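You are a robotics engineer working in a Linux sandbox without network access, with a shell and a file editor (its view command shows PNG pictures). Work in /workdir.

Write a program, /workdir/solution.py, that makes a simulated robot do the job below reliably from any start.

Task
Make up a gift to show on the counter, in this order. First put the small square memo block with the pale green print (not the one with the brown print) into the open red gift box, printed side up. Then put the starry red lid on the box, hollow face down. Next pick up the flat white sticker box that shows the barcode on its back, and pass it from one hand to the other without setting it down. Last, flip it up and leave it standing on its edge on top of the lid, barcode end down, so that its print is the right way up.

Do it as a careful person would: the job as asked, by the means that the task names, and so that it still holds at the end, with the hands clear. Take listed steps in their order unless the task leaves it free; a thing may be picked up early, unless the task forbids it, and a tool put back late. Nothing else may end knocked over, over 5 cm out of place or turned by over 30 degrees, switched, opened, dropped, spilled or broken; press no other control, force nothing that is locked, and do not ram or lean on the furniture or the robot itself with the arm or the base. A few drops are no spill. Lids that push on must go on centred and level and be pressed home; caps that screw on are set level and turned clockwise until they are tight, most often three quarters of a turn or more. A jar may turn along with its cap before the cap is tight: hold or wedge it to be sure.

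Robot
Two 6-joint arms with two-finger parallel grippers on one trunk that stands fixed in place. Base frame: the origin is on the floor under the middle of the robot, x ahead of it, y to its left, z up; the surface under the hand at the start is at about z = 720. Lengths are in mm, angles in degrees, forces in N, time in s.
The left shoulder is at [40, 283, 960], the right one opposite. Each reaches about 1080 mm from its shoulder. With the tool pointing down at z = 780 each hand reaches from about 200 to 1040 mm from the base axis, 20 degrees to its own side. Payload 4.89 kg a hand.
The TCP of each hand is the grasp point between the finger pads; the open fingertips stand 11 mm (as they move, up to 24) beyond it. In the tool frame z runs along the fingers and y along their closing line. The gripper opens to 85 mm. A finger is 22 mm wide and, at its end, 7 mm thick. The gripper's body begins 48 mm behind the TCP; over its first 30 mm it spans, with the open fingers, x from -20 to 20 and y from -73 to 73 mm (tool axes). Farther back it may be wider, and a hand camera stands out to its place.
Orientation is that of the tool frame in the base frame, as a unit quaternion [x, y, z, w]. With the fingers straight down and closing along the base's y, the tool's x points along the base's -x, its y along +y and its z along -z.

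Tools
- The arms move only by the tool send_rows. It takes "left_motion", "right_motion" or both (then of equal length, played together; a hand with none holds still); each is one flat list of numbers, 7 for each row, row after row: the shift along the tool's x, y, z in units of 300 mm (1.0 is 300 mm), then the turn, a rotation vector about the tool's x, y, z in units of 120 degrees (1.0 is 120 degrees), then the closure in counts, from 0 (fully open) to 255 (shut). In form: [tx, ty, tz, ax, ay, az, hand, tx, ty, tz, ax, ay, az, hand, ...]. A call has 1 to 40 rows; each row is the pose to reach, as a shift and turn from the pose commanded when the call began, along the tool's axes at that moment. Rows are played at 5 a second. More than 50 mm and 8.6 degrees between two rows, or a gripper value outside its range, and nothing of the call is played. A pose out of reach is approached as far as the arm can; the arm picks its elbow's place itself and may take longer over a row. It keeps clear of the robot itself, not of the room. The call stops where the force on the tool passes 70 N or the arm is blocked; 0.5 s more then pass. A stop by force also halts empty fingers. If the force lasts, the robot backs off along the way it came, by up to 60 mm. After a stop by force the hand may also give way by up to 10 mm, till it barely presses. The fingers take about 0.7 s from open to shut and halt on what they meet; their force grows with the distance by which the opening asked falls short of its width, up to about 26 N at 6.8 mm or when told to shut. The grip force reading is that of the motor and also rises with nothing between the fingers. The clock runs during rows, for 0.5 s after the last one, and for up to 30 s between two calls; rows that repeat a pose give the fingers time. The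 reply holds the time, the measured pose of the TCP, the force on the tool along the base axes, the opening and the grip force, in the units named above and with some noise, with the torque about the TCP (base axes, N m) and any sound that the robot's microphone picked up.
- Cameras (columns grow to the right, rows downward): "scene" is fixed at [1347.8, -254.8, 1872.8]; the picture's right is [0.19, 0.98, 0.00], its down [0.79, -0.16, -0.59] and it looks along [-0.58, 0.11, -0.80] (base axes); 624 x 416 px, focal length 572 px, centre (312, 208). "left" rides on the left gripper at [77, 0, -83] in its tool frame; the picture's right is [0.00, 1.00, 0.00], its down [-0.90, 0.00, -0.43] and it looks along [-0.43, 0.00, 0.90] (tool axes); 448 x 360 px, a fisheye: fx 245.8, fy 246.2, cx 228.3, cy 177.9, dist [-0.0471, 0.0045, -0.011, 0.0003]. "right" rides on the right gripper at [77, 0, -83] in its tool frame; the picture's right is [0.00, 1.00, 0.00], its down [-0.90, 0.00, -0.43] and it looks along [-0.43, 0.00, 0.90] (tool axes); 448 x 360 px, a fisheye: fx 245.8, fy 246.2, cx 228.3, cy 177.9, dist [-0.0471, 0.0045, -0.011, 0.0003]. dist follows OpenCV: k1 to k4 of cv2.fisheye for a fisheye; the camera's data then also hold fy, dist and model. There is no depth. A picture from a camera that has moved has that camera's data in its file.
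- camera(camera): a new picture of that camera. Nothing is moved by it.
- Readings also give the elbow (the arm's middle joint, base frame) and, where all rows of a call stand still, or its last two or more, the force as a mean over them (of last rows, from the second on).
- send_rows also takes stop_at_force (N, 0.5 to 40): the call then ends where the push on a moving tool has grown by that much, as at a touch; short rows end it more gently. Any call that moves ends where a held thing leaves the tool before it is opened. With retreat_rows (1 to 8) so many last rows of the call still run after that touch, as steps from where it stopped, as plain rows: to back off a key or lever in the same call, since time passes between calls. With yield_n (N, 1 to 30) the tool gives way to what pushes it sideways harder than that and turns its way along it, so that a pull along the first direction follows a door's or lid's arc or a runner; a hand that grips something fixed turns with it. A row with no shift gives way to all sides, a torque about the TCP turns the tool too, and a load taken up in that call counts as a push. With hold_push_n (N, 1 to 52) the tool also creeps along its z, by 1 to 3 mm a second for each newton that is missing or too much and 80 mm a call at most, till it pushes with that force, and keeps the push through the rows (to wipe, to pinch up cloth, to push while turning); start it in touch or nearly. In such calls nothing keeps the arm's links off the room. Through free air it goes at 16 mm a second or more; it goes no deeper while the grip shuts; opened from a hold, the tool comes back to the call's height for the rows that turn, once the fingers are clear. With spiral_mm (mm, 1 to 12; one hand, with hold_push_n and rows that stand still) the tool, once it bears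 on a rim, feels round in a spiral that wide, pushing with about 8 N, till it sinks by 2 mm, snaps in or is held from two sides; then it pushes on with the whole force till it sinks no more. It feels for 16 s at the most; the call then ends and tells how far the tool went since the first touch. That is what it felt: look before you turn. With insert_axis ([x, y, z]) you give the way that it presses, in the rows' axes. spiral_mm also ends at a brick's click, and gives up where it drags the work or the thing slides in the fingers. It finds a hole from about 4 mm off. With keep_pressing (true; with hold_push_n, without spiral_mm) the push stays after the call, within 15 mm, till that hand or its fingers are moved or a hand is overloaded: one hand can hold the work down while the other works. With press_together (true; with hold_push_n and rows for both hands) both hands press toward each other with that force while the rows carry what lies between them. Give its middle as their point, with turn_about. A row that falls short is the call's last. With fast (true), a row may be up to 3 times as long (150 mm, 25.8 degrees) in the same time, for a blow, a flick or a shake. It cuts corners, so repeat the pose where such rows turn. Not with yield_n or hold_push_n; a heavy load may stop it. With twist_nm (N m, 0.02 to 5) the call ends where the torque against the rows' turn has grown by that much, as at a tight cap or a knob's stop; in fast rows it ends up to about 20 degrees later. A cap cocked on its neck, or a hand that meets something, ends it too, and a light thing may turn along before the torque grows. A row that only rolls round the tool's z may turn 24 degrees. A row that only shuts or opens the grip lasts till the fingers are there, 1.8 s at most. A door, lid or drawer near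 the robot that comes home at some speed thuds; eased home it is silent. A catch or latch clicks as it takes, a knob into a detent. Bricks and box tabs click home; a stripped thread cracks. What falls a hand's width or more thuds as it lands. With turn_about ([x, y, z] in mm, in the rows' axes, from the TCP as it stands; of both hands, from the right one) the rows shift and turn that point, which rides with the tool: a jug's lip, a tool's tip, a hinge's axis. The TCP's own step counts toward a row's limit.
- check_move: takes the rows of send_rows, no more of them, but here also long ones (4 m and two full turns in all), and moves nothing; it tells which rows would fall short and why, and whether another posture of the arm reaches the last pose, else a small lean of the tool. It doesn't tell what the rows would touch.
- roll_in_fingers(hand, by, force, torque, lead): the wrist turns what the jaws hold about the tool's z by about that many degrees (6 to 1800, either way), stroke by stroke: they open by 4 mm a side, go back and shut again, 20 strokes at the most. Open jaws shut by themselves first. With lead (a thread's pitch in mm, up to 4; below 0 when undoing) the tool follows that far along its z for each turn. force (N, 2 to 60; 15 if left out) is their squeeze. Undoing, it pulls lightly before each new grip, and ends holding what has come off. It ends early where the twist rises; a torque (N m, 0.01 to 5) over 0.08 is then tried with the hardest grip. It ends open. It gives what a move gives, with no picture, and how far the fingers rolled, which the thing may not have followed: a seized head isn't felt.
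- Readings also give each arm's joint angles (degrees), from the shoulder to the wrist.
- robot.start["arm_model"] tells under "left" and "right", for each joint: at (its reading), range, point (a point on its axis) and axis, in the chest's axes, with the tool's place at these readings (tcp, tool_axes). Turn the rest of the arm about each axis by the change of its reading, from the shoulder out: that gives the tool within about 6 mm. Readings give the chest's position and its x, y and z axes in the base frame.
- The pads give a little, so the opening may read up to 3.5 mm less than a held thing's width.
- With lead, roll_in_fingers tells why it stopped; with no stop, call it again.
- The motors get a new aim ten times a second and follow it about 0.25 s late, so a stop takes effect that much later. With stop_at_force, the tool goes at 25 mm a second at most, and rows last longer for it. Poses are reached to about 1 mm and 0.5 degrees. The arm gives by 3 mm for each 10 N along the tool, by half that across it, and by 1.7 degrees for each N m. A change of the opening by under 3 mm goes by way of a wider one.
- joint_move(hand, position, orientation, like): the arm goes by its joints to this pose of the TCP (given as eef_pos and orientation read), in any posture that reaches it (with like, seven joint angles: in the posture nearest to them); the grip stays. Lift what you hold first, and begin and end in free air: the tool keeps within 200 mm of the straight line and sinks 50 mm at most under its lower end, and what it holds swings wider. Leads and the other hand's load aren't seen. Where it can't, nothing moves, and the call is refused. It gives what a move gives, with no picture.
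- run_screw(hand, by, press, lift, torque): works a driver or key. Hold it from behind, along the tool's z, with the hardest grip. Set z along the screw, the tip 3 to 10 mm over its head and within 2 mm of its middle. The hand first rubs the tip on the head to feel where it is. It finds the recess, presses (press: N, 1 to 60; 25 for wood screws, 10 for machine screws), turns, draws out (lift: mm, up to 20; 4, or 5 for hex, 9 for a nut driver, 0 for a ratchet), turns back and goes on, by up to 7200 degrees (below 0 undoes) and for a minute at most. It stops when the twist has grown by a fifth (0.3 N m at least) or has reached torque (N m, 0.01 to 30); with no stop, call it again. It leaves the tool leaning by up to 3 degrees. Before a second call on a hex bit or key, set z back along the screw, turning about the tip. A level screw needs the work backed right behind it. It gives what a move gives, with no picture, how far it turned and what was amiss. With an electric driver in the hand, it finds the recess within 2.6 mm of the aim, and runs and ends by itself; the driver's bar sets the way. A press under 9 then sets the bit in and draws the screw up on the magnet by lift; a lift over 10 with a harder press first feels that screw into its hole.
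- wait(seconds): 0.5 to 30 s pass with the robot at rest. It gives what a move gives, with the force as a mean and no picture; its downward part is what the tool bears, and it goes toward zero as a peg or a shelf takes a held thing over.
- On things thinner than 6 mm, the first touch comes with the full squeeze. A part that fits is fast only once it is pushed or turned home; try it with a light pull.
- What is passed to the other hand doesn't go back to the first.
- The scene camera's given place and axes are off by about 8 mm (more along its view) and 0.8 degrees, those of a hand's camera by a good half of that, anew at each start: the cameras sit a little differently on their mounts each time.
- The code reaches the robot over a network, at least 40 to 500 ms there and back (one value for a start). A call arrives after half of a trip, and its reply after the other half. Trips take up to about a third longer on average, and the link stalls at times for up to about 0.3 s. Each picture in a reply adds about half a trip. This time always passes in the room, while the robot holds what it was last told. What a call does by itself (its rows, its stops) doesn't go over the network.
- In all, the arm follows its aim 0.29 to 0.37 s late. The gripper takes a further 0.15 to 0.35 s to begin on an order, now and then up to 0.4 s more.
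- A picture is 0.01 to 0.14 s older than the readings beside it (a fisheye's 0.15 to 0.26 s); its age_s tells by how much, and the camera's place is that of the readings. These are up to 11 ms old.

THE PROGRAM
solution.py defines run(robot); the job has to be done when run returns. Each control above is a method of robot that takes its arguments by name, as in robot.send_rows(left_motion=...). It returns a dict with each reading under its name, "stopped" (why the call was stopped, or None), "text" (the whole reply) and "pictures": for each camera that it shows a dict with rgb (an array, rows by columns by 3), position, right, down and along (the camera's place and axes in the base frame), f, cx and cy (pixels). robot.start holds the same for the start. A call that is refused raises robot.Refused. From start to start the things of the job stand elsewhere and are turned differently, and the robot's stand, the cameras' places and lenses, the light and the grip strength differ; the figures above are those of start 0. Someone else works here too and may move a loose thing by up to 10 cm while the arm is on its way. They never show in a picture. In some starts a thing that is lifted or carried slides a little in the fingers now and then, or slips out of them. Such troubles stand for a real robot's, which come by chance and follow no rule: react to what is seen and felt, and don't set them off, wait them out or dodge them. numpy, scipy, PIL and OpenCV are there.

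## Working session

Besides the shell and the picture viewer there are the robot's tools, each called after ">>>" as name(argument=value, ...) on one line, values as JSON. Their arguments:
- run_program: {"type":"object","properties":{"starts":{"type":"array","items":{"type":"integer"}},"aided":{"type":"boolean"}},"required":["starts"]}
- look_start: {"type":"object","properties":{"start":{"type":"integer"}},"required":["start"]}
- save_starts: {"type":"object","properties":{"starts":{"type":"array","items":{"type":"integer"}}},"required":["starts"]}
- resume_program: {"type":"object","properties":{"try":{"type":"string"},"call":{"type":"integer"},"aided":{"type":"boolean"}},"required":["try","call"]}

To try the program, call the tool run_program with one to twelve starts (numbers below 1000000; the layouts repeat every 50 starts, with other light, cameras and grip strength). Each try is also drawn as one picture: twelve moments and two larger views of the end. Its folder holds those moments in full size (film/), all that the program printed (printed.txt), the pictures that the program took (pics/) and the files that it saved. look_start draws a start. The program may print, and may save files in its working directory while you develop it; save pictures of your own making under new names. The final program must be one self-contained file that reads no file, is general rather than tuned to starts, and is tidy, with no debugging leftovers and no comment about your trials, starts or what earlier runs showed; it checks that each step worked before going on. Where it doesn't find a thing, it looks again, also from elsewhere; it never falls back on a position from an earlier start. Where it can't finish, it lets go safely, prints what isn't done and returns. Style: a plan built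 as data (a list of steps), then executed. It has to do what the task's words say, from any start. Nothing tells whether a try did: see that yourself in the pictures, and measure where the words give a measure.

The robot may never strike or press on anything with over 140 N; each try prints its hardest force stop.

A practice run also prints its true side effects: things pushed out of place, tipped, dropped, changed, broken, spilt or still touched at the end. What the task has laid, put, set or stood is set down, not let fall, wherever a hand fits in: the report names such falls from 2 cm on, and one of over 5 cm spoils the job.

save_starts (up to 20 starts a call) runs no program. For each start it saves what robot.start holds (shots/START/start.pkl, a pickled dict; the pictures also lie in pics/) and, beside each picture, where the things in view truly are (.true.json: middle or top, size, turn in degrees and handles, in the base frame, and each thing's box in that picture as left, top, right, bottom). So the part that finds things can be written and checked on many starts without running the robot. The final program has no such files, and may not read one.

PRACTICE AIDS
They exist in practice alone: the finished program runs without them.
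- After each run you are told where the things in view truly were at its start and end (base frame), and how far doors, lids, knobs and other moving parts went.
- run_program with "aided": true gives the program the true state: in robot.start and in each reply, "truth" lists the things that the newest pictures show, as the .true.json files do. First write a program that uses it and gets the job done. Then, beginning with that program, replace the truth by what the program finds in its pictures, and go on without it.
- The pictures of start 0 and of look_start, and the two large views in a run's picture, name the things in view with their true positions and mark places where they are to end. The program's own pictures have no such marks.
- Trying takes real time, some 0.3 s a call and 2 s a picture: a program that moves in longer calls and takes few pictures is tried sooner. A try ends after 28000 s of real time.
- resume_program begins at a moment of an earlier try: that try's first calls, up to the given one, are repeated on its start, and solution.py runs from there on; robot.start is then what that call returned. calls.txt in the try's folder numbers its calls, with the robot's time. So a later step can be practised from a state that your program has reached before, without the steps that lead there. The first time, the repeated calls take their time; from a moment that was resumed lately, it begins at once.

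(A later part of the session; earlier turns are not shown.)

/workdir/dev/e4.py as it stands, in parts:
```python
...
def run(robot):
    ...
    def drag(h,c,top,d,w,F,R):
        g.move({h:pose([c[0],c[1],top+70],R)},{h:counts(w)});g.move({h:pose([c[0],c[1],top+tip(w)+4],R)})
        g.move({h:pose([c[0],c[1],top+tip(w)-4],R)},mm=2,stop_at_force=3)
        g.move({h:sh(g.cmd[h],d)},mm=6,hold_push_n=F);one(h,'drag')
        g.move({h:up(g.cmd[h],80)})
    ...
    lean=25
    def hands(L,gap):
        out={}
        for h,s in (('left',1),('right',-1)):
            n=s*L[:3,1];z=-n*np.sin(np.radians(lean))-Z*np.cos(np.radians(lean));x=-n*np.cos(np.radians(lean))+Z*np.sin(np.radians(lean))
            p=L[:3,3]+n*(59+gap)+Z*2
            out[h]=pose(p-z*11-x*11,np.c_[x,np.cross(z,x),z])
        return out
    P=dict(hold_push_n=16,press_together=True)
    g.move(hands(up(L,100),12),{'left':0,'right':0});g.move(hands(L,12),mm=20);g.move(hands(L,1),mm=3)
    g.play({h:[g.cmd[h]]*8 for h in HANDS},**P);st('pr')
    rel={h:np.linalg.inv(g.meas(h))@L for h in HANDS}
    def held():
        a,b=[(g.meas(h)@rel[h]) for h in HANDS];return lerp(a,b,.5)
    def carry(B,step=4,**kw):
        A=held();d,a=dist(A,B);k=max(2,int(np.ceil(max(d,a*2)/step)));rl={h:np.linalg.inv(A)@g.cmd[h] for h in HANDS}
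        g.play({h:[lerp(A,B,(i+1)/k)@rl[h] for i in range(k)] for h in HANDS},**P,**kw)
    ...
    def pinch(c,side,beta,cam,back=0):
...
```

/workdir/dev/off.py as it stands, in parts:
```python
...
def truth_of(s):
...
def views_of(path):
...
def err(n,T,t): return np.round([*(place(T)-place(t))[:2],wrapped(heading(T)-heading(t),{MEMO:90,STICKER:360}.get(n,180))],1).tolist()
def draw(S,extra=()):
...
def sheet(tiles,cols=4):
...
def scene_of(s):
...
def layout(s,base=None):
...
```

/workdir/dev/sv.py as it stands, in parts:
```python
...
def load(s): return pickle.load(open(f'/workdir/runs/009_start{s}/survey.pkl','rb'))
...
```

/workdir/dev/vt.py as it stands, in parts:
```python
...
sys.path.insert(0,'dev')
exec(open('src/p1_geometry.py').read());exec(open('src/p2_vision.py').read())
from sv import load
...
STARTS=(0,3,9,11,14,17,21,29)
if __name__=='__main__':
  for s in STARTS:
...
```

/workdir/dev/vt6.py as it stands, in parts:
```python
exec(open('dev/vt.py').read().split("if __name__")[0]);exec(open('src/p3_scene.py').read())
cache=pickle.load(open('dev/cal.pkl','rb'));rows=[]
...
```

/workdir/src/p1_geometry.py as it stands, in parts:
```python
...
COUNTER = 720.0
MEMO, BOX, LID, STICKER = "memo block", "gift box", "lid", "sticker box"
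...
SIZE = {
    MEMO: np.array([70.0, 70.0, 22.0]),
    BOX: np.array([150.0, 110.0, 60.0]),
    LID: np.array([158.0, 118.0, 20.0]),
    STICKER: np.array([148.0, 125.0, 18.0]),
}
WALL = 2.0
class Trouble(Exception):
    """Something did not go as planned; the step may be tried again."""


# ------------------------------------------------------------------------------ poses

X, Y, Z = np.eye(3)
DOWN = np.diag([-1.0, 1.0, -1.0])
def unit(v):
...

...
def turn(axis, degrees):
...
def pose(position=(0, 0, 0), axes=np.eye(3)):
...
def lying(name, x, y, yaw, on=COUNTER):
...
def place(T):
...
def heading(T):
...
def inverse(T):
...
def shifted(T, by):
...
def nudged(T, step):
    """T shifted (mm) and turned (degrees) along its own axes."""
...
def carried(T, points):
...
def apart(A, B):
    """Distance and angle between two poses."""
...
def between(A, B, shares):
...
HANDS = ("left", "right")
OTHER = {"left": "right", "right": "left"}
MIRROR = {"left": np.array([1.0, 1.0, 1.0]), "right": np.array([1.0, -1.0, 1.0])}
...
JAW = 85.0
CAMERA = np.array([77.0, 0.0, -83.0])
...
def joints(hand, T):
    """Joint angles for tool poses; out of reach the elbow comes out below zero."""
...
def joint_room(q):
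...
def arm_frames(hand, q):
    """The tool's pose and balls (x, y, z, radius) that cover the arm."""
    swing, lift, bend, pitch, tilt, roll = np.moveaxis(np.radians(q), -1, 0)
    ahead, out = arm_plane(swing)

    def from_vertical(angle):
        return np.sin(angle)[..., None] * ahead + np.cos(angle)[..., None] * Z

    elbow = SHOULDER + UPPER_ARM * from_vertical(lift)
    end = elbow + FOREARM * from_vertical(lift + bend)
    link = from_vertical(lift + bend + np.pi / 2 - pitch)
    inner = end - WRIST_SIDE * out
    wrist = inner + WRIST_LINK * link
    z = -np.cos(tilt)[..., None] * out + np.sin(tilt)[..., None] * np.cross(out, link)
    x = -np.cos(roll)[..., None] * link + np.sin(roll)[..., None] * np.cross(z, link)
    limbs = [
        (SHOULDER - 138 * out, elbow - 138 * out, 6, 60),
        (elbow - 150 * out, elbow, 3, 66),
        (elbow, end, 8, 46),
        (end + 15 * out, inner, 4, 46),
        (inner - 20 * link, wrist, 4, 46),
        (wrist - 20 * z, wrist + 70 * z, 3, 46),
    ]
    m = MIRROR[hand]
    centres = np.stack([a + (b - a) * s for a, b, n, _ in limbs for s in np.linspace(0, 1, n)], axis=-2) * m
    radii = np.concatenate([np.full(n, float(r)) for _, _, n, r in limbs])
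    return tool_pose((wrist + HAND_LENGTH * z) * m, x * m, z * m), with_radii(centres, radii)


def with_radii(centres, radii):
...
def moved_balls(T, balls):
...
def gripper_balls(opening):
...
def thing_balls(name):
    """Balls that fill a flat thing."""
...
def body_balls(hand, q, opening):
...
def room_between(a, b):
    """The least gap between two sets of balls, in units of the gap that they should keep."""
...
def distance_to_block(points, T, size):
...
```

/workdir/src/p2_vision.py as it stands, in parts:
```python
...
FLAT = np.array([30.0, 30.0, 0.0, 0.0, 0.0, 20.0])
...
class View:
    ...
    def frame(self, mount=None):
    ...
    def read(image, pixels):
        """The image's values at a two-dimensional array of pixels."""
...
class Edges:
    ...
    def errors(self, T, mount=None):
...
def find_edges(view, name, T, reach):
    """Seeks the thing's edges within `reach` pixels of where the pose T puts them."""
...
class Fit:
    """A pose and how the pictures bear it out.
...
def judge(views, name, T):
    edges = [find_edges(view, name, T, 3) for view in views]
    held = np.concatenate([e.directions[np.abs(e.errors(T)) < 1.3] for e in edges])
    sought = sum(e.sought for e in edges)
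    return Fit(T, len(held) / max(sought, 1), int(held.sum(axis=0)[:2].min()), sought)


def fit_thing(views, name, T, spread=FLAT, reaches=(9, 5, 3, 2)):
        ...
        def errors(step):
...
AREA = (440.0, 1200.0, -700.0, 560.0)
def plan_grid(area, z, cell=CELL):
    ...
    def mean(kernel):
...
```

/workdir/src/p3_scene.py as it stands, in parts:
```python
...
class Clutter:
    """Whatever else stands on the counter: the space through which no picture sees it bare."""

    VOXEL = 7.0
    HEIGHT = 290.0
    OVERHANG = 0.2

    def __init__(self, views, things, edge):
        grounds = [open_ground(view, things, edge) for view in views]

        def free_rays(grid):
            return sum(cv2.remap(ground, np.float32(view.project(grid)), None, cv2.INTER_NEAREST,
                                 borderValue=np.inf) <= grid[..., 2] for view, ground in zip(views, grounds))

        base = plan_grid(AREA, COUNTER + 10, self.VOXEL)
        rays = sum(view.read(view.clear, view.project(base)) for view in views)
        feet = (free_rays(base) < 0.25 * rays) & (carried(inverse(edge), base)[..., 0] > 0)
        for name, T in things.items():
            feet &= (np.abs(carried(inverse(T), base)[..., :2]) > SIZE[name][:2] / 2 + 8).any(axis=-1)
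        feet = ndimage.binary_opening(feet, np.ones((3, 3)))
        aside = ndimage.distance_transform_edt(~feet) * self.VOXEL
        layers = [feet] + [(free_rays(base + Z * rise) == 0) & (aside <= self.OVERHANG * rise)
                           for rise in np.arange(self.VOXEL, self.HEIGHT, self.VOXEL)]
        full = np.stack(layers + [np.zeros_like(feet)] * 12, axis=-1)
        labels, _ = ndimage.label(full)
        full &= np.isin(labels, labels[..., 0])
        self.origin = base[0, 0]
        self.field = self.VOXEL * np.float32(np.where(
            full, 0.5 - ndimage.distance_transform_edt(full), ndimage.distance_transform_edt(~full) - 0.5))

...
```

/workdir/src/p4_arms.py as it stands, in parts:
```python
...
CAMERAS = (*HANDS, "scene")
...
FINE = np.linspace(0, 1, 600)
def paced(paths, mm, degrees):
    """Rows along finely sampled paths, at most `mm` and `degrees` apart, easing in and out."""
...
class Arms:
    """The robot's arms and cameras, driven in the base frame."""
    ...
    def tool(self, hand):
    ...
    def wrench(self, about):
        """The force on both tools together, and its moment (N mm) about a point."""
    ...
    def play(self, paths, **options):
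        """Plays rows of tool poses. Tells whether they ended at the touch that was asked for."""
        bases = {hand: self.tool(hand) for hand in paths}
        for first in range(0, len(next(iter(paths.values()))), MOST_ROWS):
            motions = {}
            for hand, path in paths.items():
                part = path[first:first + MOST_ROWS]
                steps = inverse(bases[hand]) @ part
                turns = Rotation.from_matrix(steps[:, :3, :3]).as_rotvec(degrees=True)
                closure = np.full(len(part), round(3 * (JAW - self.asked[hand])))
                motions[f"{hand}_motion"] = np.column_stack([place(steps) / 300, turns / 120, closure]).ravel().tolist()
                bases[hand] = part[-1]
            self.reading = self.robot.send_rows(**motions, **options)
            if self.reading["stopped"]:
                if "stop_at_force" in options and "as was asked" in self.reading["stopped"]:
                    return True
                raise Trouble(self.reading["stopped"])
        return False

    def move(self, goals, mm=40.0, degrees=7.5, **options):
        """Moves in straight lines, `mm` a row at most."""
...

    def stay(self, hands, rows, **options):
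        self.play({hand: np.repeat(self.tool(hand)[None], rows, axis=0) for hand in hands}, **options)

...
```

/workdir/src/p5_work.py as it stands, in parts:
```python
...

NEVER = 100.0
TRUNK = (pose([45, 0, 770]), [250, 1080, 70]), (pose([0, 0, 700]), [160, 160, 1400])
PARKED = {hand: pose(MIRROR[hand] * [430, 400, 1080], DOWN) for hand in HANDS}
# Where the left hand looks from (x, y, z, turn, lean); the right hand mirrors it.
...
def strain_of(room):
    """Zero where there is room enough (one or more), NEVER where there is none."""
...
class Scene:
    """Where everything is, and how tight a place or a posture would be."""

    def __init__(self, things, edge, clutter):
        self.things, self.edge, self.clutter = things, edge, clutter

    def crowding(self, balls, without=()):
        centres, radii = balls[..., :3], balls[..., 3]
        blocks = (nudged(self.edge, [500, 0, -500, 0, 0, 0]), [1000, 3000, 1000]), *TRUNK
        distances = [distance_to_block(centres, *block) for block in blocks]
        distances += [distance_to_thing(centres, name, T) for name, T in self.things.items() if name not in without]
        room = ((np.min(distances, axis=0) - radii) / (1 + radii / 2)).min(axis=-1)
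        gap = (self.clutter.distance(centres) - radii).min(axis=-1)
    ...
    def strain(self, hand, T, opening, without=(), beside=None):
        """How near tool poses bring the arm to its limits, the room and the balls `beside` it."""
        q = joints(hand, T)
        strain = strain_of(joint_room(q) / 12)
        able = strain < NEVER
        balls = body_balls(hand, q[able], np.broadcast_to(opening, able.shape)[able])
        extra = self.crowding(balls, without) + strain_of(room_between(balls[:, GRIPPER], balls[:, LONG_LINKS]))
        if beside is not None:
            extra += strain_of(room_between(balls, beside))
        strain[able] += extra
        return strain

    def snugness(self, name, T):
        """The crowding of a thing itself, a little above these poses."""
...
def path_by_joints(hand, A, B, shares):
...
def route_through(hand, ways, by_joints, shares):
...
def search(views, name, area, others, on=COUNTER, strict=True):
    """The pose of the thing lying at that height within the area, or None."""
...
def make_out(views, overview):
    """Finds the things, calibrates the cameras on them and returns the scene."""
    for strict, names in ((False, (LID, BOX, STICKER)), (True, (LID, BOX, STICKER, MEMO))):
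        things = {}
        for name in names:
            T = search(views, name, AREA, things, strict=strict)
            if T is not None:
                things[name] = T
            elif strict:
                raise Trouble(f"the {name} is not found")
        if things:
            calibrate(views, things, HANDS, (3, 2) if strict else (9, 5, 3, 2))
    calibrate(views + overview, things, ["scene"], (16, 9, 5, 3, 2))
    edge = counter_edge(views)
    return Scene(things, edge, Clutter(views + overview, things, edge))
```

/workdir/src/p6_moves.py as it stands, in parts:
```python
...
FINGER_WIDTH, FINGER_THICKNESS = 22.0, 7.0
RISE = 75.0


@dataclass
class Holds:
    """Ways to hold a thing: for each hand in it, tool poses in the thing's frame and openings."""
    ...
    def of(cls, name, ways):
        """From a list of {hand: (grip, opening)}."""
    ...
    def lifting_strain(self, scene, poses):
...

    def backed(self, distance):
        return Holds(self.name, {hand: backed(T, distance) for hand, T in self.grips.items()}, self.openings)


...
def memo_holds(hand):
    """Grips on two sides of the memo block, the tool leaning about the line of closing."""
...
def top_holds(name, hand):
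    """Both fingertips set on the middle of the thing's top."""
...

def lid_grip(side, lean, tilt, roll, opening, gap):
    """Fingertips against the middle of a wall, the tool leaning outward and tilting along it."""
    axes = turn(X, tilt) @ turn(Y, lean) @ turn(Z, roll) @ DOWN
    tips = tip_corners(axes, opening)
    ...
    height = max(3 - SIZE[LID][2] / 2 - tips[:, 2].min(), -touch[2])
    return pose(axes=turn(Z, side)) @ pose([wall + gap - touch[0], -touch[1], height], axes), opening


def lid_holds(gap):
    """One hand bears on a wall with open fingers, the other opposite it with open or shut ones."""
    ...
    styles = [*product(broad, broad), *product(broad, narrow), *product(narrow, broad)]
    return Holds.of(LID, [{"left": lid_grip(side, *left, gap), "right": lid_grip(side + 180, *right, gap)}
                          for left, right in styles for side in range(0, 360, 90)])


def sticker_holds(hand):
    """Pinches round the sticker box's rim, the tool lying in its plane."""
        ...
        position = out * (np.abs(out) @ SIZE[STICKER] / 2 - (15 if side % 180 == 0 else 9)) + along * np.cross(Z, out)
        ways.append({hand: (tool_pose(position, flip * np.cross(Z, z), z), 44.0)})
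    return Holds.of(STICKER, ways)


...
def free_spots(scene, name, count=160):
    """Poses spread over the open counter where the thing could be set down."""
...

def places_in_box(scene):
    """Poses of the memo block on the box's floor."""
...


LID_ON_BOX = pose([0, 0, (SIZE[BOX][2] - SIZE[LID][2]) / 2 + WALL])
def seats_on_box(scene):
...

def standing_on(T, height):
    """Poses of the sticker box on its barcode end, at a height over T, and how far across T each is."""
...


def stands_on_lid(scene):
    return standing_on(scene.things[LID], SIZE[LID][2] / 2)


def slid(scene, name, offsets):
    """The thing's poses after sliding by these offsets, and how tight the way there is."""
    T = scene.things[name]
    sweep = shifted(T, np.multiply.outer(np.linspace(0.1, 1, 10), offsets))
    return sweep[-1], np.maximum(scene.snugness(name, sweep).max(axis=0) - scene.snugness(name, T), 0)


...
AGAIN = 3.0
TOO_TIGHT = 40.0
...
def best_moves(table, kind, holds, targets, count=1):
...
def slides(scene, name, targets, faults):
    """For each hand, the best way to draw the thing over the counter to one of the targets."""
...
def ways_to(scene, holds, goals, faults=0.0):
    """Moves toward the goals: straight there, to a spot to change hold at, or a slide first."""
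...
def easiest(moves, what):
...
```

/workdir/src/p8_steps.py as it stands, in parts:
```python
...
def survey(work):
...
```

```bash
cd /workdir; cat > dev/o6.py <<'E'
exec(open('/workdir/dev/off.py').read())
np.set_printoptions(suppress=True,linewidth=200,precision=0)
D=pickle.load(open('runs/012_start6/chk.pkl','rb'))
for ql,qr,g,t in D:
    m=re.findall(r'\(row (\d+): ([^;]*)',t)
    if not m: print('ok');continue
    r=min(int(x[0]) for x in m)-1
    a,b=arm_frames('left',ql[r])[1],arm_frames('right',qr[r])[1]
    d=np.linalg.norm(a[:,None,:3]-b[None,:,:3],axis=-1)-a[:,None,3]-b[None,:,3]
    print(round(g[r]),np.array(np.unravel_index(d.argmin(),d.shape)),set(x[1] for x in m),ql[r],qr[r])
E
python dev/o6.py | sort -n | grep -v '^ok' | tail -30; python dev/o6.py | grep -c '^ok'
```

```text
-21 [25 25] {'the arm would meet the other arm'} [ 25.  41.  76.  74. 116.  48.] [ 21.  54.  81. 171.  54. -59.]
-17 [25 24] {'the arm would meet the other arm'} [ 25.  46.  60. 115. 113. 113.] [ 14.  35.  72. 100.  89. -33.]
-17 [25 25] {'the arm would meet the other arm'} [ 21.  40.  72. 134. 128. -51.] [ 20.  38.  70.  93.  69. -55.]
-17 [27 26] {'the arm would meet the other arm'} [ 27.  36.  73. 102. 112.  72.] [ 19.  36.  93. 147.  65. -92.]
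-16 [22 26] {'the arm would meet the other arm'} [  15.   28.   87.  112.  112. -123.] [ 33.  31.  73.  93.  95. -17.]
-16 [24 27] {'the arm would meet the other arm'} [ 28.  53.  60. 129. 100.  29.] [  13.   29.   90.  127.   84. -152.]
-16 [25 20] {'the arm would meet the other arm'} [ 34.  42.  76. 124. 124. -67.] [ 11.  37.  85. 130.  80. -95.]
-16 [25 24] {'the arm would meet the other arm'} [ 30.  28.  85. 132. 112.  33.] [ 20.  11. 100. 111.  92.  49.]
-16 [26 20] {'the arm would meet the other arm'} [ 18.  10. 115. 141.  83. -53.] [ 35.  42.  62. 120.  88. -67.]
-15 [23 25] {'the arm would meet the other arm'} [ 20.  33.  83. 124. 104. -32.] [ 28.  31.  87. 116.  82.  53.]
-15 [23 26] {'the arm would meet the other arm'} [ 26.  59.  39.  41. 110. -90.] [ 15.  34.  80.  95.  90. 130.]
-15 [26 25] {'the arm would meet the other arm'} [ 18.  25.  83.  81. 111. -67.] [29. 42. 70. 96. 76. 34.]
-15 [26 25] {'the arm would meet the other arm'} [ 24.  51.  57. 109.  92.  38.] [ 16.  42.  82. 125.  92.   6.]
-15 [27  6] {'the arm would meet the other arm'} [ 44.  35.  68.  91. 110. 136.] [14. 70. 33. 27. 32. 62.]
-15 [27 27] {'the arm would meet the other arm'} [ 15.  15. 106. 116.  90. -27.] [  37.   29.   89.  132.   92. -111.]
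-11 [13 25] {'the arm would meet the other arm'} [ 30.  55.  43.  93. 124. 109.] [ 34.  32.  90. 138. 121. -35.]
-11 [20 25] {'the arm would meet the other arm'} [20. 47. 53. 83. 93. -9.] [ 25.  34.  82. 102. 109.  85.]
-11 [27 27] {'the arm would meet the other arm'} [  21.   19.   95.  115.   88. -115.] [ 28.  33.  93. 167.  94.  57.]
-6 [13 25] {'the arm would meet the other arm'} [  42.   51.   49.   60.  131. -106.] [ 33.  17. 110. 131. 135.  75.]
-6 [25 25] {'the arm would meet the other arm'} [ 13.  55.  47.  82. 119.  66.] [ 22.  57.  43.  77. 109.  -4.]
-6 [25 27] {'the arm would meet the other arm'} [ 22.  50.  54. 109. 100. -77.] [ 14.  39.  64. 106.  76.  63.]
-5 [27 26] {'the arm would meet the other arm'} [ 37.  34.  83.  99. 117. 107.] [  17.   39.  106.  164.   38. -101.]
33 [25  6] {'the arm would meet the other arm'} [ 39.  32. 100. 178. 134. -93.] [  22.   55.   90.  212.  133. -102.]
37
```

```bash
cd /workdir; ls runs/011_start6/pics | tr '\n' ' '; grep -A0 '#69\|#70\|#86\|#87\|#100' runs/011_start6/log.txt | grep truth | cut -c1-250; cat dev/cat.py
```

```text
000_left.json 000_left.png 000_right.json 000_right.png 000_scene.json 000_scene.png 005_left.json 005_left.png 006_right.json 006_right.png 009_left.json 009_left.png 010_right.json 010_right.png 014_left.json 014_left.png 015_right.json 015_right.png 019_left.json 019_left.png 020_right.json 020_right.png 024_left.json 024_left.png 025_right.json 025_right.png 029_left.json 029_left.png 030_right.json 030_right.png 034_scene.json 034_scene.png 038_left.json 038_left.png 039_scene.json 039_scene.png 049_left.json 049_left.png 050_scene.json 050_scene.png 060_left.json 060_left.png 064_left.json 064_left.png 070_right.json 070_right.png 077_left.json 077_left.png 078_right.json 078_right.png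 079_scene.json 079_scene.png 086_left.json 086_left.png 087_right.json 087_right.png 107_left.json 107_left.png 108_right.json 108_right.png 110_scene.json 110_scene.png 122_left.json 122_left.png 123_right.json 123_right.png 124_scene.json 124_scene.png 128_left.json 128_left.png 130_scene.json 130_scene.png 141_left.json 141_left.png 142_scene.json 142_scene.png 151_left.json 151_left.png 152_scene.json 152_scene.png 155_left.json 155_left.png 156_scene.json 156_scene.png 164_left.json 164_left.png 165_scene.json 165_scene.png 173_right.json 173_right.png 174_scene.json 174_scene.png 187_right.json 187_right.png 195_right.json 195_right.png  142.8 #69 r247    truth left memo block [637.0, 111.0, 735.0] -96.0 0; ift box lid [652.0, -222.0, 730.0] -106.0 0; ed gift box [637.0, 111.0, 750.0] 94.0 0; sticker box [591.0, 280.0, 729.0] -90.0 90; memo block [1028.0, -180.0, 731.0] -86.0 0
 142.8 #70 r249    truth right memo block [637.0, 111.0, 735.0] -96.0 0; ift box lid [652.0, -222.0, 730.0] -106.0 0; ed gift box [637.0, 111.0, 750.0] 94.0 0; sticker box [591.0, 280.0, 729.0] -90.0 90
 178.9 #86 r309    truth left memo block [637.0, 111.0, 735.0] -96.0 0; ift box lid [637.0, 112.0, 800.0] -86.0 1; ed gift box [637.0, 111.0, 750.0] 94.0 0; sticker box [591.0, 280.0, 729.0] -90.0 90; memo block [1028.0, -180.0, 731.0] -86.0 0
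 178.9 #87 r311    truth right memo block [637.0, 111.0, 735.0] -96.0 0; ift box lid [637.0, 112.0, 800.0] -86.0 1; ed gift box [637.0, 111.0, 750.0] 94.0 0; sticker box [591.0, 280.0, 729.0] -90.0 90; memo block [1028.0, -180.0, 731.0] -86.0 0
 199.1 #100 r344    truth left memo block [638.0, 111.0, 735.0] -96.0 0; ift box lid [639.0, 111.0, 772.0] -85.0 0; ed gift box [638.0, 111.0, 750.0] 95.0 0; sticker box [620.0, 323.0, 729.0] -91.0 90; memo block [1028.0, -180.0, 731.0] -86.0 0
import sys,cv2,numpy as np
# usage: cat.py out scale cols files...
out,sc,cols=sys.argv[1],float(sys.argv[2]),int(sys.argv[3])
ims=[cv2.resize(cv2.imread(f),None,fx=sc,fy=sc,interpolation=cv2.INTER_CUBIC if sc>1 else cv2.INTER_AREA) for f in sys.argv[4:]]
H=max(i.shape[0] for i in ims);W=max(i.shape[1] for i in ims)
ims=[cv2.copyMakeBorder(i,0,H-i.shape[0],0,W-i.shape[1],0) for i in ims]
while len(ims)%cols: ims.append(np.zeros_like(ims[0]))
cv2.imwrite(out,np.vstack([np.hstack(ims[i:i+cols]) for i in range(0,len(ims),cols)]))
```

```bash
cd /workdir/runs/011_start6/pics; python /workdir/dev/cat.py /workdir/dev/v.png 1 3 077_left.png 086_left.png 087_right.png 107_left.png 108_right.png 049_left.png
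```

```text
(no output)
```

View /workdir/dev/v.png

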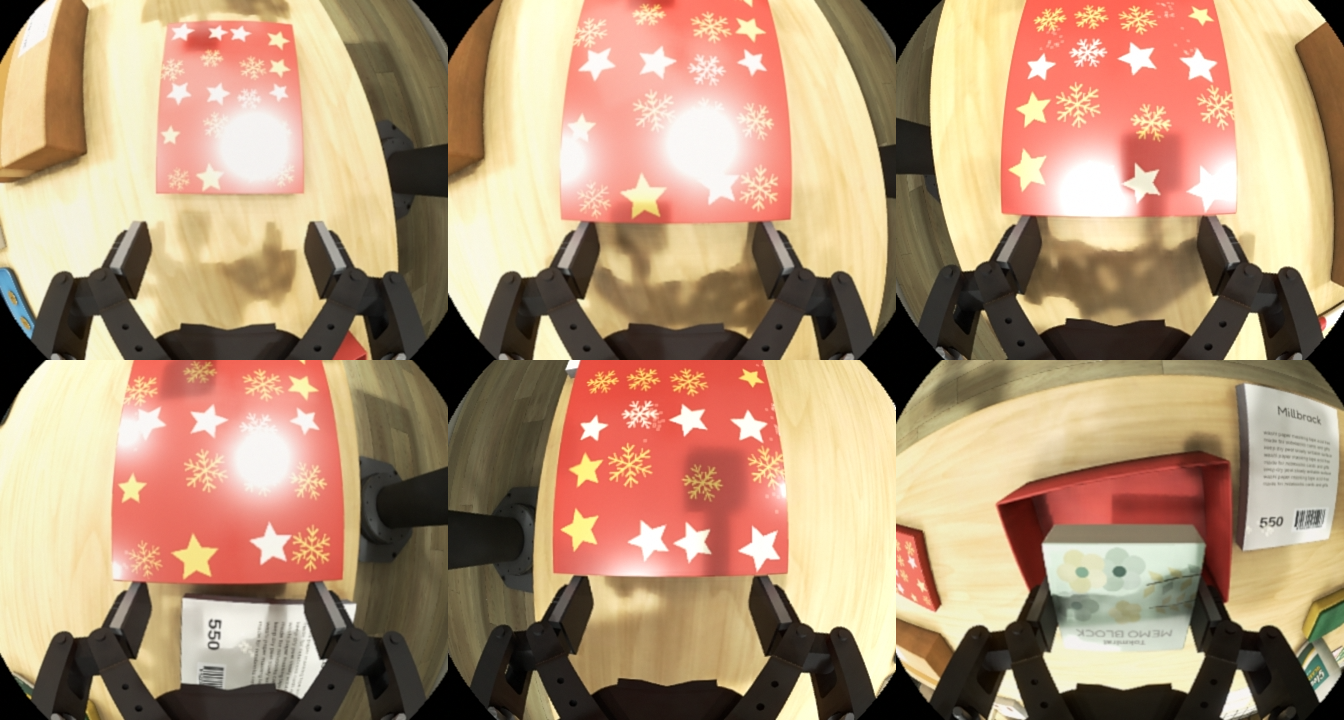

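```bash
cd /workdir; python - <<'E'
import re
def sub(f,a,b,n=1):
    s=open(f).read();assert s.count(a)>=1,(f,a);open(f,'w').write(s.replace(a,b) if n==0 else s.replace(a,b,n))
sub('src/p1_geometry.py','''    """Something did not go as planned; the step may be tried again."""
''','''    """Something did not go as planned; the step may be tried again."""


class Slip(Trouble):
    """The robot felt something leave a hand."""
''')
sub('src/p1_geometry.py','(elbow - 150 * out, elbow, 3, 66)','(elbow - 170 * out, elbow, 3, 66)')
sub('src/p4_arms.py','''            if self.reading["stopped"]:
                if "stop_at_force" in options and "as was asked" in self.reading["stopped"]:
                    return True
                raise Trouble(self.reading["stopped"])
        return False
''','''            reason = self.reading["stopped"]
            if reason and "stop_at_force" in options and "as was asked" in reason:
                return True
            if reason:
                raise (Slip if "left the tool" in reason else Trouble)(reason)
        return False
''')
sub('src/p4_arms.py','''    def stay(self''','''    def move_off(self, goals, mm):
        """Moves empty hands off something that they touch."""
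        try:
            self.move(goals, mm)
        except Slip:
            self.move(goals, mm)

    def stay(self''')
sub('src/p3_scene.py','''        base = plan_grid(AREA, COUNTER + 10, self.VOXEL)''','''        base = plan_grid(self.EXTENT, COUNTER + 10, self.VOXEL)''')
sub('src/p3_scene.py','''    VOXEL = 7.0
''','''    EXTENT = (440.0, 1200.0, -780.0, 780.0)
    VOXEL = 7.0
''')
sub('src/p3_scene.py','free_rays(base) < 0.25 * rays','free_rays(base) <= 0.25 * rays')
sub('src/p5_work.py','''        self.things, self.edge, self.clutter = things, edge, clutter
''','''        self.things, self.edge, self.clutter = things, edge, clutter
        self.shunned = {hand: [] for hand in HANDS}
''')
sub('src/p5_work.py','''        able = strain < NEVER
''','''        for spot in self.shunned[hand]:
            strain += SHUN * np.exp(-np.sum(((T - spot) / [0.4, 0.4, 0.4, 70]) ** 2, axis=(-1, -2)))
        able = strain < NEVER
''')
sub('src/p5_work.py','NEVER = 100.0\n','NEVER = 100.0\nSHUN = 3.0\n')
sub('src/p5_work.py','"""Where everything is, and how tight a place or a posture would be."""','''"""Where everything is, and how tight a place or a posture would be.

    `shunned` holds the tool poses at which a hand has met trouble during the present step.
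    """''')
E
cat dev/o1.py; cat > dev/mk.py <<'E'
exec(open('/workdir/dev/off.py').read())
for s in map(int,sys.argv[1:]):
    V=views_of(f'/workdir/runs/010_start{s}/survey.pkl');t=time.time()
    S=make_out(V[:-1],V[-1:]);tr=truth_of(s)
    if s==11: tr[MEMO]=lying(MEMO,814,-154,-38)
    print(s,round(time.time()-t),{n:err(n,T,tr[n]) for n,T in S.things.items()},flush=True)
    pickle.dump((S.things,S.edge,S.clutter.origin,np.float16(S.clutter.field)),open(f'/workdir/dev/scenes/{s}.pkl','wb'))
    pickle.dump(V[0].mounts,open(f'/workdir/dev/scenes/m{s}.pkl','wb'))
E
export OMP_NUM_THREADS=1 OPENBLAS_NUM_THREADS=1; (python dev/mk.py 0 1 2 3 4 5 > /tmp/a &  python dev/mk.py 6 7 8 9 10 11 > /tmp/b; wait); cat /tmp/a /tmp/b; python - <<'E'
exec(open('/workdir/dev/off.py').read())
sheet([draw(scene_of(s)) for s in range(12)],3)
E
```

```text
exec(open('/workdir/dev/off.py').read());tiles=[]
for p in sys.argv[1:]:
    s=int(p.split('start')[1].split('/')[0]);V=views_of(p+'/survey.pkl');t=time.time()
    try: S=make_out(V[:-1],V[-1:])
    except Trouble as e: print(s,e);continue
    tr=truth_of(s);print(s,round(time.time()-t,1),[err(n,T,tr[n]) for n,T in S.things.items()],[round(judge(V[:-1],n,T).support,2) for n,T in S.things.items()],np.round([starriness(V[:-1],S.things[LID]),starriness(V[:-1],fit_thing(V[:-1],LID,shifted(S.things[BOX],-20*Z)).pose),*darkest_ink(V[:-1],S.things[MEMO]),*darkest_ink(V[:-1],shifted(lying(MEMO,1078-641,-460,-86),place(tr[STICKER])*[1,1,0])),barcode_ahead(V[:-1],S.things[STICKER])],2))
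    pickle.dump((S.things,S.edge,S.clutter.origin,np.float16(S.clutter.field)),open(f'dev/scenes/{s%50}.pkl','wb'));tiles.append(draw(S))
sheet(tiles)
0 31 {'lid': [-0.5, -0.5, 0.0], 'gift box': [-0.6, -0.1, 0.4], 'sticker box': [-1.3, -0.0, -0.0], 'memo block': [-0.5, -0.2, 0.3]}
1 30 {'lid': [0.1, -0.6, 0.2], 'gift box': [-0.3, -0.5, -0.1], 'sticker box': [-0.5, -0.5, 0.0], 'memo block': [-0.2, -0.7, 0.3]}
2 34 {'lid': [-0.1, -0.0, 0.4], 'gift box': [-0.2, -0.1, 0.2], 'sticker box': [-0.5, -0.0, -0.0], 'memo block': [-0.1, -0.3, 0.3]}
3 33 {'lid': [1.2, -0.7, 0.2], 'gift box': [0.7, -0.2, 0.0], 'sticker box': [0.1, -0.5, 0.1], 'memo block': [0.8, -0.5, -0.0]}
4 29 {'lid': [0.5, 0.4, 0.4], 'gift box': [0.0, 0.6, 0.3], 'sticker box': [-0.3, 0.2, 0.0], 'memo block': [0.1, 0.2, 0.0]}
5 26 {'lid': [-0.4, -0.5, -0.3], 'gift box': [-0.6, -0.2, -0.2], 'sticker box': [-0.7, -0.4, 0.0], 'memo block': [-0.6, -0.6, 0.1]}
6 29 {'lid': [0.5, -0.2, -0.5], 'gift box': [0.0, 0.3, 0.5], 'sticker box': [-0.6, 0.2, -0.0], 'memo block': [0.4, -0.2, -0.2]}
7 27 {'lid': [-0.4, -0.2, 0.2], 'gift box': [-0.5, -0.0, -0.3], 'sticker box': [-0.8, -0.4, 0.0], 'memo block': [-0.4, -0.2, 0.6]}
8 33 {'lid': [1.0, -0.3, 0.5], 'gift box': [0.2, -0.3, 0.5], 'sticker box': [-0.3, -0.7, 0.1], 'memo block': [0.1, -0.2, 0.4]}
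9 33 {'lid': [0.3, -0.5, 0.6], 'gift box': [-0.4, -0.0, 0.5], 'sticker box': [-0.7, -0.2, -0.0], 'memo block': [-0.1, -0.5, -0.2]}
10 27 {'lid': [0.8, -0.3, 0.2], 'gift box': [0.4, -0.3, 0.2], 'sticker box': [0.2, -0.5, 0.0], 'memo block': [0.5, -0.4, -0.0]}
11 26 {'lid': [0.0, -0.0, -0.2], 'gift box': [-0.5, 0.3, -0.2], 'sticker box': [-0.8, 0.3, 0.0], 'memo block': [-0.3, -0.1, 0.1]}
```

View /workdir/dev/v.png

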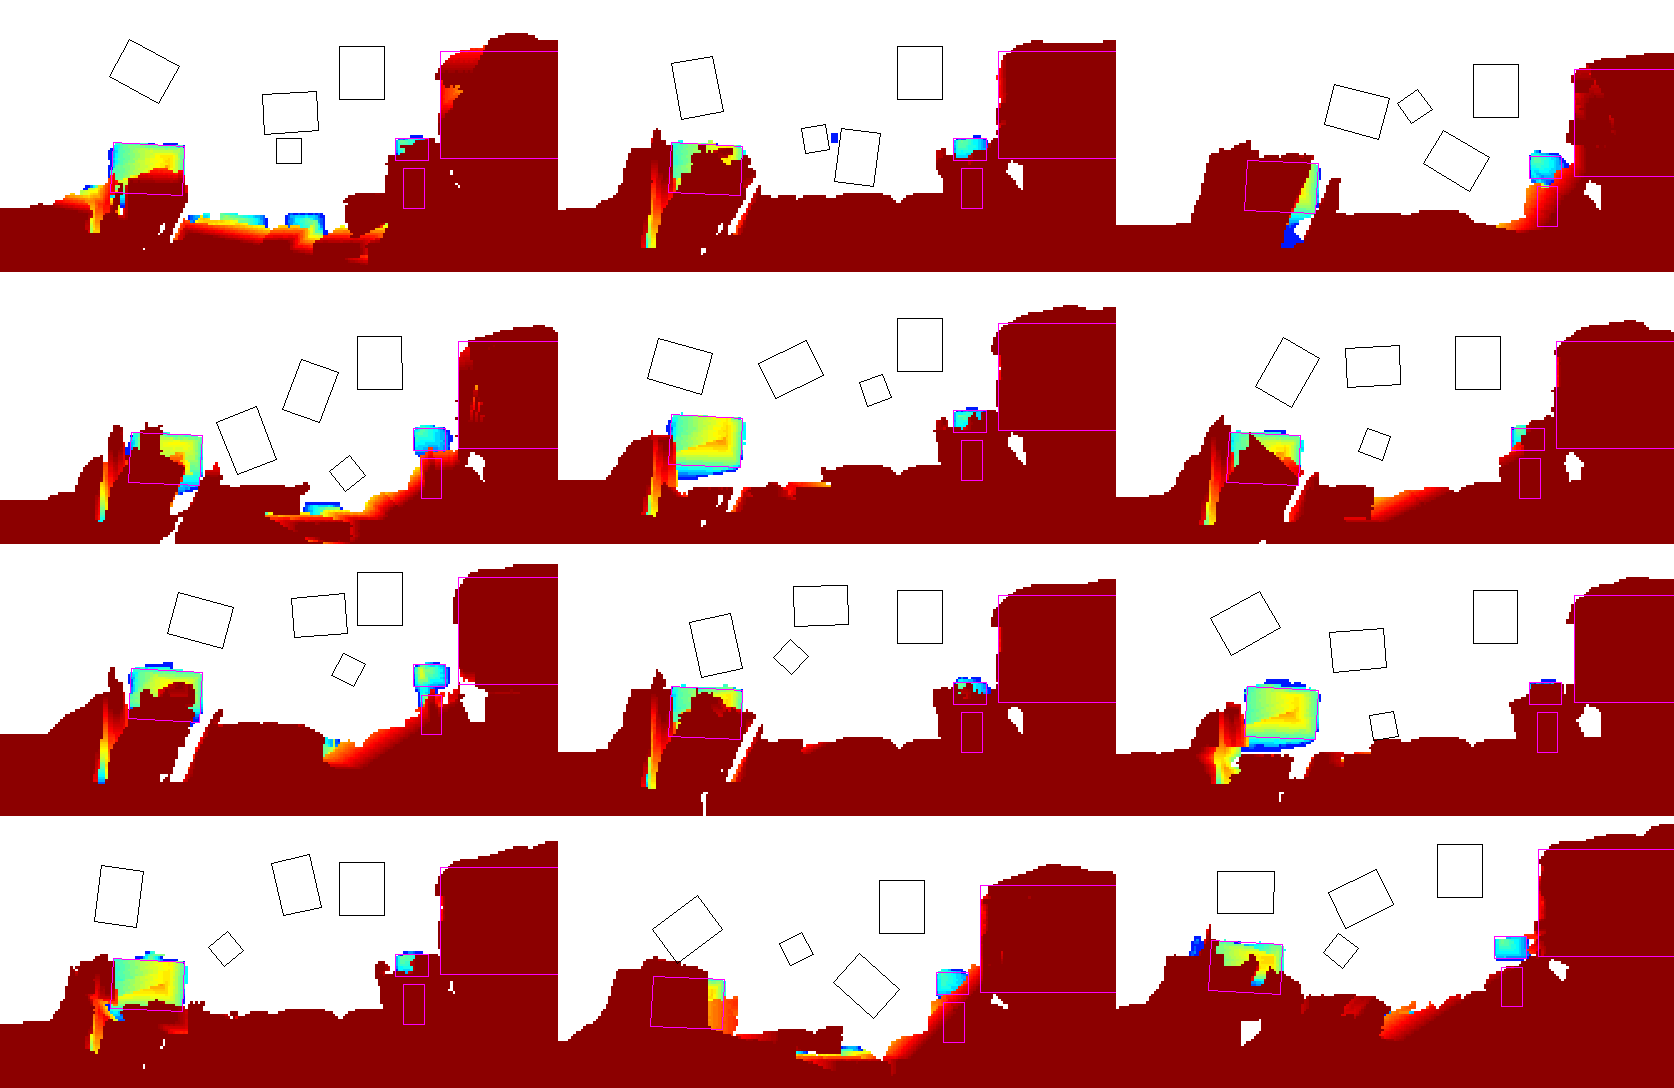

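```bash
cd /workdir; python - <<'E'
def sub(f,a,b,n=1):
    s=open(f).read();assert s.count(a)>=1,(f,a);open(f,'w').write(s.replace(a,b) if n==0 else s.replace(a,b,n))
# edge tolerance grows at close range
sub('src/p2_vision.py','''    edges = [find_edges(view, name, T, 3) for view in views]
    held = np.concatenate([e.directions[np.abs(e.errors(T)) < 1.3] for e in edges])
''','''    slacks = [np.hypot(1.1, view.lens["f"] / np.linalg.norm(place(T) - place(view.frame()))) for view in views]
    edges = [find_edges(view, name, T, round(slack) + 2) for view, slack in zip(views, slacks)]
    held = np.concatenate([e.directions[np.abs(e.errors(T)) < slack] for e, slack in zip(edges, slacks)])
''')
sub('src/p6_moves.py','RISE = 75.0\n','RISE = 75.0\nLID_GAP = 8.0\n')
sub('src/p6_moves.py','def lid_grip(side, lean, tilt, roll, opening, gap):','def lid_grip(side, lean, tilt, roll, opening):')
sub('src/p6_moves.py','"""Fingertips against the middle','"""Fingertips just off the middle')
sub('src/p6_moves.py','wall + gap -','wall + LID_GAP -')
sub('src/p6_moves.py','def lid_holds(gap):','def lid_holds():')
sub('src/p6_moves.py','*left, gap)','*left)')
sub('src/p6_moves.py','*right, gap)','*right)')
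sub('src/p6_moves.py','''    def backed(self, distance):
        return Holds(self.name, {hand: backed(T, distance) for hand, T in self.grips.items()}, self.openings)
''','''    def backed(self, hand, distance):
        return Holds(self.name, {**self.grips, hand: backed(self.grips[hand], distance)}, self.openings)
''')
sub('src/p6_moves.py','position, flip * np.cross(Z, z), z), 44.0)','position, flip * np.cross(Z, z), z), PINCH_OPENING)')
sub('src/p6_moves.py','LID_GAP = 8.0\n','LID_GAP = 8.0\nPINCH_OPENING, PINCH_APPROACH = 44.0, 65.0\nOVER_EDGE = 21.0\n')
sub('src/p6_moves.py','''def places_in_box''','''def spots_at_edge(scene):
    """Poses of the sticker box in which it stands out over the counter's edge."""
    return np.array([scene.edge @ pose([OVER_EDGE, aside, SIZE[STICKER][2] / 2], turn(Z, yaw))
                     for aside, yaw in product(range(-400, 401, 50), range(0, 360, 30))])


def places_in_box''')
s=open('src/p6_moves.py').read()
a=s.index('def standing_on');b=s.index('def slid(')
s=s[:a]+'''def stands_on_lid(scene):
    """Poses of the sticker box on its barcode end on the lid, and how far across the lid each is."""
    yaws = np.arange(0, 360, 15)
    poses = scene.things[LID] @ pose([0, 0, (SIZE[LID][2] + SIZE[STICKER][0]) / 2], turn(Z, yaws) @ turn(Y, 90))
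    return poses, 1.5 * np.cos(np.radians(yaws)) ** 8


'''+s[b:]
open('src/p6_moves.py','w').write(s)
E
cat > src/p7_worker.py <<'E'


# -------------------------------------------------------------------------- the worker

HOVER = 110.0
DRAG_FOLLOW = 0.95


class Worker:
    """Keeps track of the things and brings the hands to them.

    `loads` gives, for each hand that holds something, its name and its pose in the tool's frame.
    `lost` names the things that have to be sought before the work goes on.
    """

    def __init__(self, robot):
        self.arms = Arms(robot)
        self.scene = None
        self.loads = {}
        self.lost = set()
        self.surveys = 0
        self.lid_on = False
        self.lid_home = False
        self.receiver = None

    # What the hands hold.

    def holder(self, name):
        return next((hand for hand, (held, _) in self.loads.items() if held == name), None)

    def load_pose(self, hand):
        return self.arms.tool(hand) @ self.loads[hand][1]

    def tool_for(self, hand, T):
        """The tool's pose that has the hand's load at T."""
        return T @ inverse(self.loads[hand][1])

    def load_balls(self, hand, tools):
        name, seat = self.loads[hand]
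        return moved_balls(tools @ seat, thing_balls(name))

    def obstacle(self, hand):
        """The balls of an arm and of what it holds."""
        loads = [self.load_balls(hand, self.arms.tool(hand))] if hand in self.loads else []
        return np.concatenate([self.arms.balls(hand), *loads])

    def take(self, hand, name, T):
        self.loads[hand] = name, inverse(self.arms.tool(hand)) @ T
        self.scene.things.pop(name, None)

    def leave(self, hand):
        name = self.loads[hand][0]
        self.scene.things[name] = self.load_pose(hand)
        del self.loads[hand]

    def gripping(self, hand, name):
        return abs(self.arms.opening(hand) - (SIZE[MEMO][0] if name == MEMO else SIZE[name][2]) + 1) < 4.5

    def check_grip(self, hand):
        name = self.loads[hand][0]
        if not self.gripping(hand, name):
            raise Trouble(f"the {name} is not in the {hand} hand")

    def grasp(self, hand, name, T):
        self.arms.grip(hand, SIZE[MEMO][0] - 12 if name == MEMO else 0.0)
        self.arms.stay([hand], 2)
        if not self.gripping(hand, name):
            raise Trouble(f"the {hand} hand missed the {name}")
        self.take(hand, name, T)

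    # Moving.

    def route_cost(self, hand, ways, by_joints, opening):
        """How much tighter than its ends a route gets, and its cost in all."""
        scene, beside = self.scene, self.obstacle(OTHER[hand])
        if by_joints and joints(hand, np.array(ways))[:, 2].min() < 1:
            return NEVER, np.inf
        route = route_through(hand, ways, by_joints, np.linspace(0, 1, 16))
        strain, risk = scene.strain(hand, route, opening, beside=beside), 0.0
        if hand in self.loads:
            balls = self.load_balls(hand, route)
            strain += scene.crowding(balls) + strain_of(room_between(balls, beside))
            centres = carried(inverse(scene.edge), balls[..., :3].mean(axis=-2))
            risk = by_joints + 2 * (centres[:, 0].min() < 5) + centres[:, 2].max() / 100
        swings = np.abs(np.diff(joints(hand, route), axis=0)).max(axis=1)
        worst = max(strain.max() - max(strain[0], strain[-1]), 0) + NEVER * (swings.max() > 45)
        return worst, worst + strain.mean() + swings.sum() / 400 + risk

    def travel(self, hand, goal, opening=None):
        """Takes the hand to the goal by the freest of several routes."""
        arms, options = self.arms, []
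        start, width = arms.tool(hand), max(arms.opening(hand), opening or 0)
        for first, last, by_joints, via in product((0, 80, 180, 300), (0, 80, 180, 300), (0, 1), (0, 1)):
            ways = [start, shifted(start, first * Z), *[PARKED[hand]] * via, shifted(goal, last * Z), goal]
            options.append((*self.route_cost(hand, ways, by_joints, width), ways, by_joints))
        worst, _, ways, by_joints = min(options, key=lambda option: option[1])
        if worst > TOO_TIGHT:
            self.scene.shunned[hand].append(goal)
            raise Trouble(f"no free way for the {hand} hand")
        if opening is not None:
            arms.asked[hand] = opening
        speeds = (25, 5) if hand in self.loads else (42, 7.5)
        arms.play(paced({hand: route_through(hand, ways, by_joints, FINE)}, *speeds))
        distance, angle = apart(arms.tool(hand), goal)
        if distance > 8 or angle > 4:
            raise Trouble(f"the {hand} hand fell short")
        if hand in self.loads:
            self.check_grip(hand)

    def park(self, *hands):
        for hand in hands:
            if max(apart(self.arms.tool(hand), PARKED[hand])) > 10:
                self.travel(hand, PARKED[hand], JAW)

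    def feel_way(self, goals):
        """A slow straight move that should meet nothing; at a touch it goes back."""
        starts = {hand: self.arms.tool(hand) for hand in goals}
        if self.arms.move(goals, 5.0, 2.0, stop_at_force=5):
            self.arms.move_off(starts, 15)
            raise Trouble("a hand met something on its way")

    def touch_down(self, hand, goal, early):
        """Goes down until the hand or its load bears, at most `early` above the goal."""
        arms, start = self.arms, self.arms.tool(hand)
        touched = (arms.move({hand: shifted(goal, 7 * Z)}, 5.0, 2.0, stop_at_force=4)
                   or arms.move({hand: shifted(goal, -9 * Z)}, 1.5, 1.0, stop_at_force=3))
        if not touched or place(arms.tool(hand))[2] > place(goal)[2] + early:
            arms.move({hand: start}, 15)
            raise Trouble(f"the {hand} hand found no footing where it was expected")

    def withdraw(self, hand, distance=70.0):
        """Draws an empty hand out of where it is, along its fingers or upward."""
        arms, start = self.arms, self.arms.tool(hand)
        ways = [unit(a * Z - b * start[:3, 2]) * distance for a, b in ((0, 1), (1, 1), (1, 0))]
        paths = np.array([shifted(start, np.outer(np.linspace(0.1, 1, 10), way)) for way in ways])
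        strains = self.scene.strain(hand, paths, arms.opening(hand), beside=self.obstacle(OTHER[hand]))
        arms.move_off({hand: paths[strains.sum(axis=1).argmin(), -1]}, 12)

    # Looking.

    def look(self, cameras):
        return self.arms.look(cameras, [self.load_balls(hand, self.arms.tool(hand)) for hand in self.loads])

    def survey_views(self):
        """Pictures from high over the counter, from other places at each call."""
        arms, views = self.arms, []
        offset = turn(Z, 130 * self.surveys) @ [35, 0, 20] * min(self.surveys, 1)
        self.surveys += 1
        arms.asked = dict.fromkeys(HANDS, JAW)
        arms.move({hand: pose([*place(arms.tool(hand))[:2], 1100], arms.tool(hand)[:3, :3]) for hand in HANDS})
        stations = [{hand: pose(m * np.add(position, offset), turn(Z, m[1] * yaw) @ turn(Y, -lean) @ DOWN)
                     for hand, m in MIRROR.items()} for *position, yaw, lean in SURVEY]
        for goals in [*stations, PARKED]:
            paths = {hand: path_by_joints(hand, arms.tool(hand), goals[hand], FINE) for hand in HANDS}
            arms.play(paced(paths, 42, 7.5))
            views += self.look(["scene"] if goals is PARKED else HANDS)
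        return views[:-1], views[-1:]

    def go_look(self, hand, T, distance=290.0):
        """Brings the hand's camera to where it faces the broad side of a thing at T."""
        axes = np.array([turn(Z, yaw) @ turn(Y, -lean) @ DOWN
                         for yaw, lean in product(range(0, 360, 20), (-30, -10, 10, 30, 45))])
        sight = axes @ unit(np.array([-0.2, 0, 1]))
        tools = pose(place(T) - distance * sight - axes @ CAMERA, axes)
        beside = self.obstacle(OTHER[hand])
        rays = place(T) - np.linspace(0.2, 1, 12)[:, None] * distance * sight[:, None]
        hidden = room_between(with_radii(rays, 25.0), self.arms.balls(OTHER[hand])) < 0
        swing = np.abs(joints(hand, tools) - joints(hand, self.arms.tool(hand))).max(axis=-1)
        faults = 4 * (1 - np.abs(sight @ T[:3, 2])) + 3 * hidden + swing / 150
        self.travel(hand, tools[np.argmin(self.scene.strain(hand, tools, JAW, beside=beside) + faults)], JAW)

    def locate(self, name, views, area=None):
        """Updates the thing's pose from these pictures; tells whether they show it."""
        things = self.scene.things
        x, y, z = place(things[name])
        fit = fit_thing(views, name, things[name])
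        others = {other: T for other, T in things.items() if other not in self.lost and not self.lid_on}
        T = fit.pose if fit.sure and name not in self.lost else search(
            views, name, area or (x - 250, x + 250, y - 250, y + 250), others, z - SIZE[name][2] / 2)
        if T is None:
            return False
        things[name] = T
        self.lost.discard(name)
        if name == LID and self.lid_on:
            things[BOX] = T @ inverse(LID_ON_BOX)
        return True

    def notice_moves(self, views):
        for name, T in list(self.scene.things.items()):
            if not (name == BOX and self.lid_on) and judge(views, name, T).refuted:
                self.locate(name, views)

    def miss(self, name):
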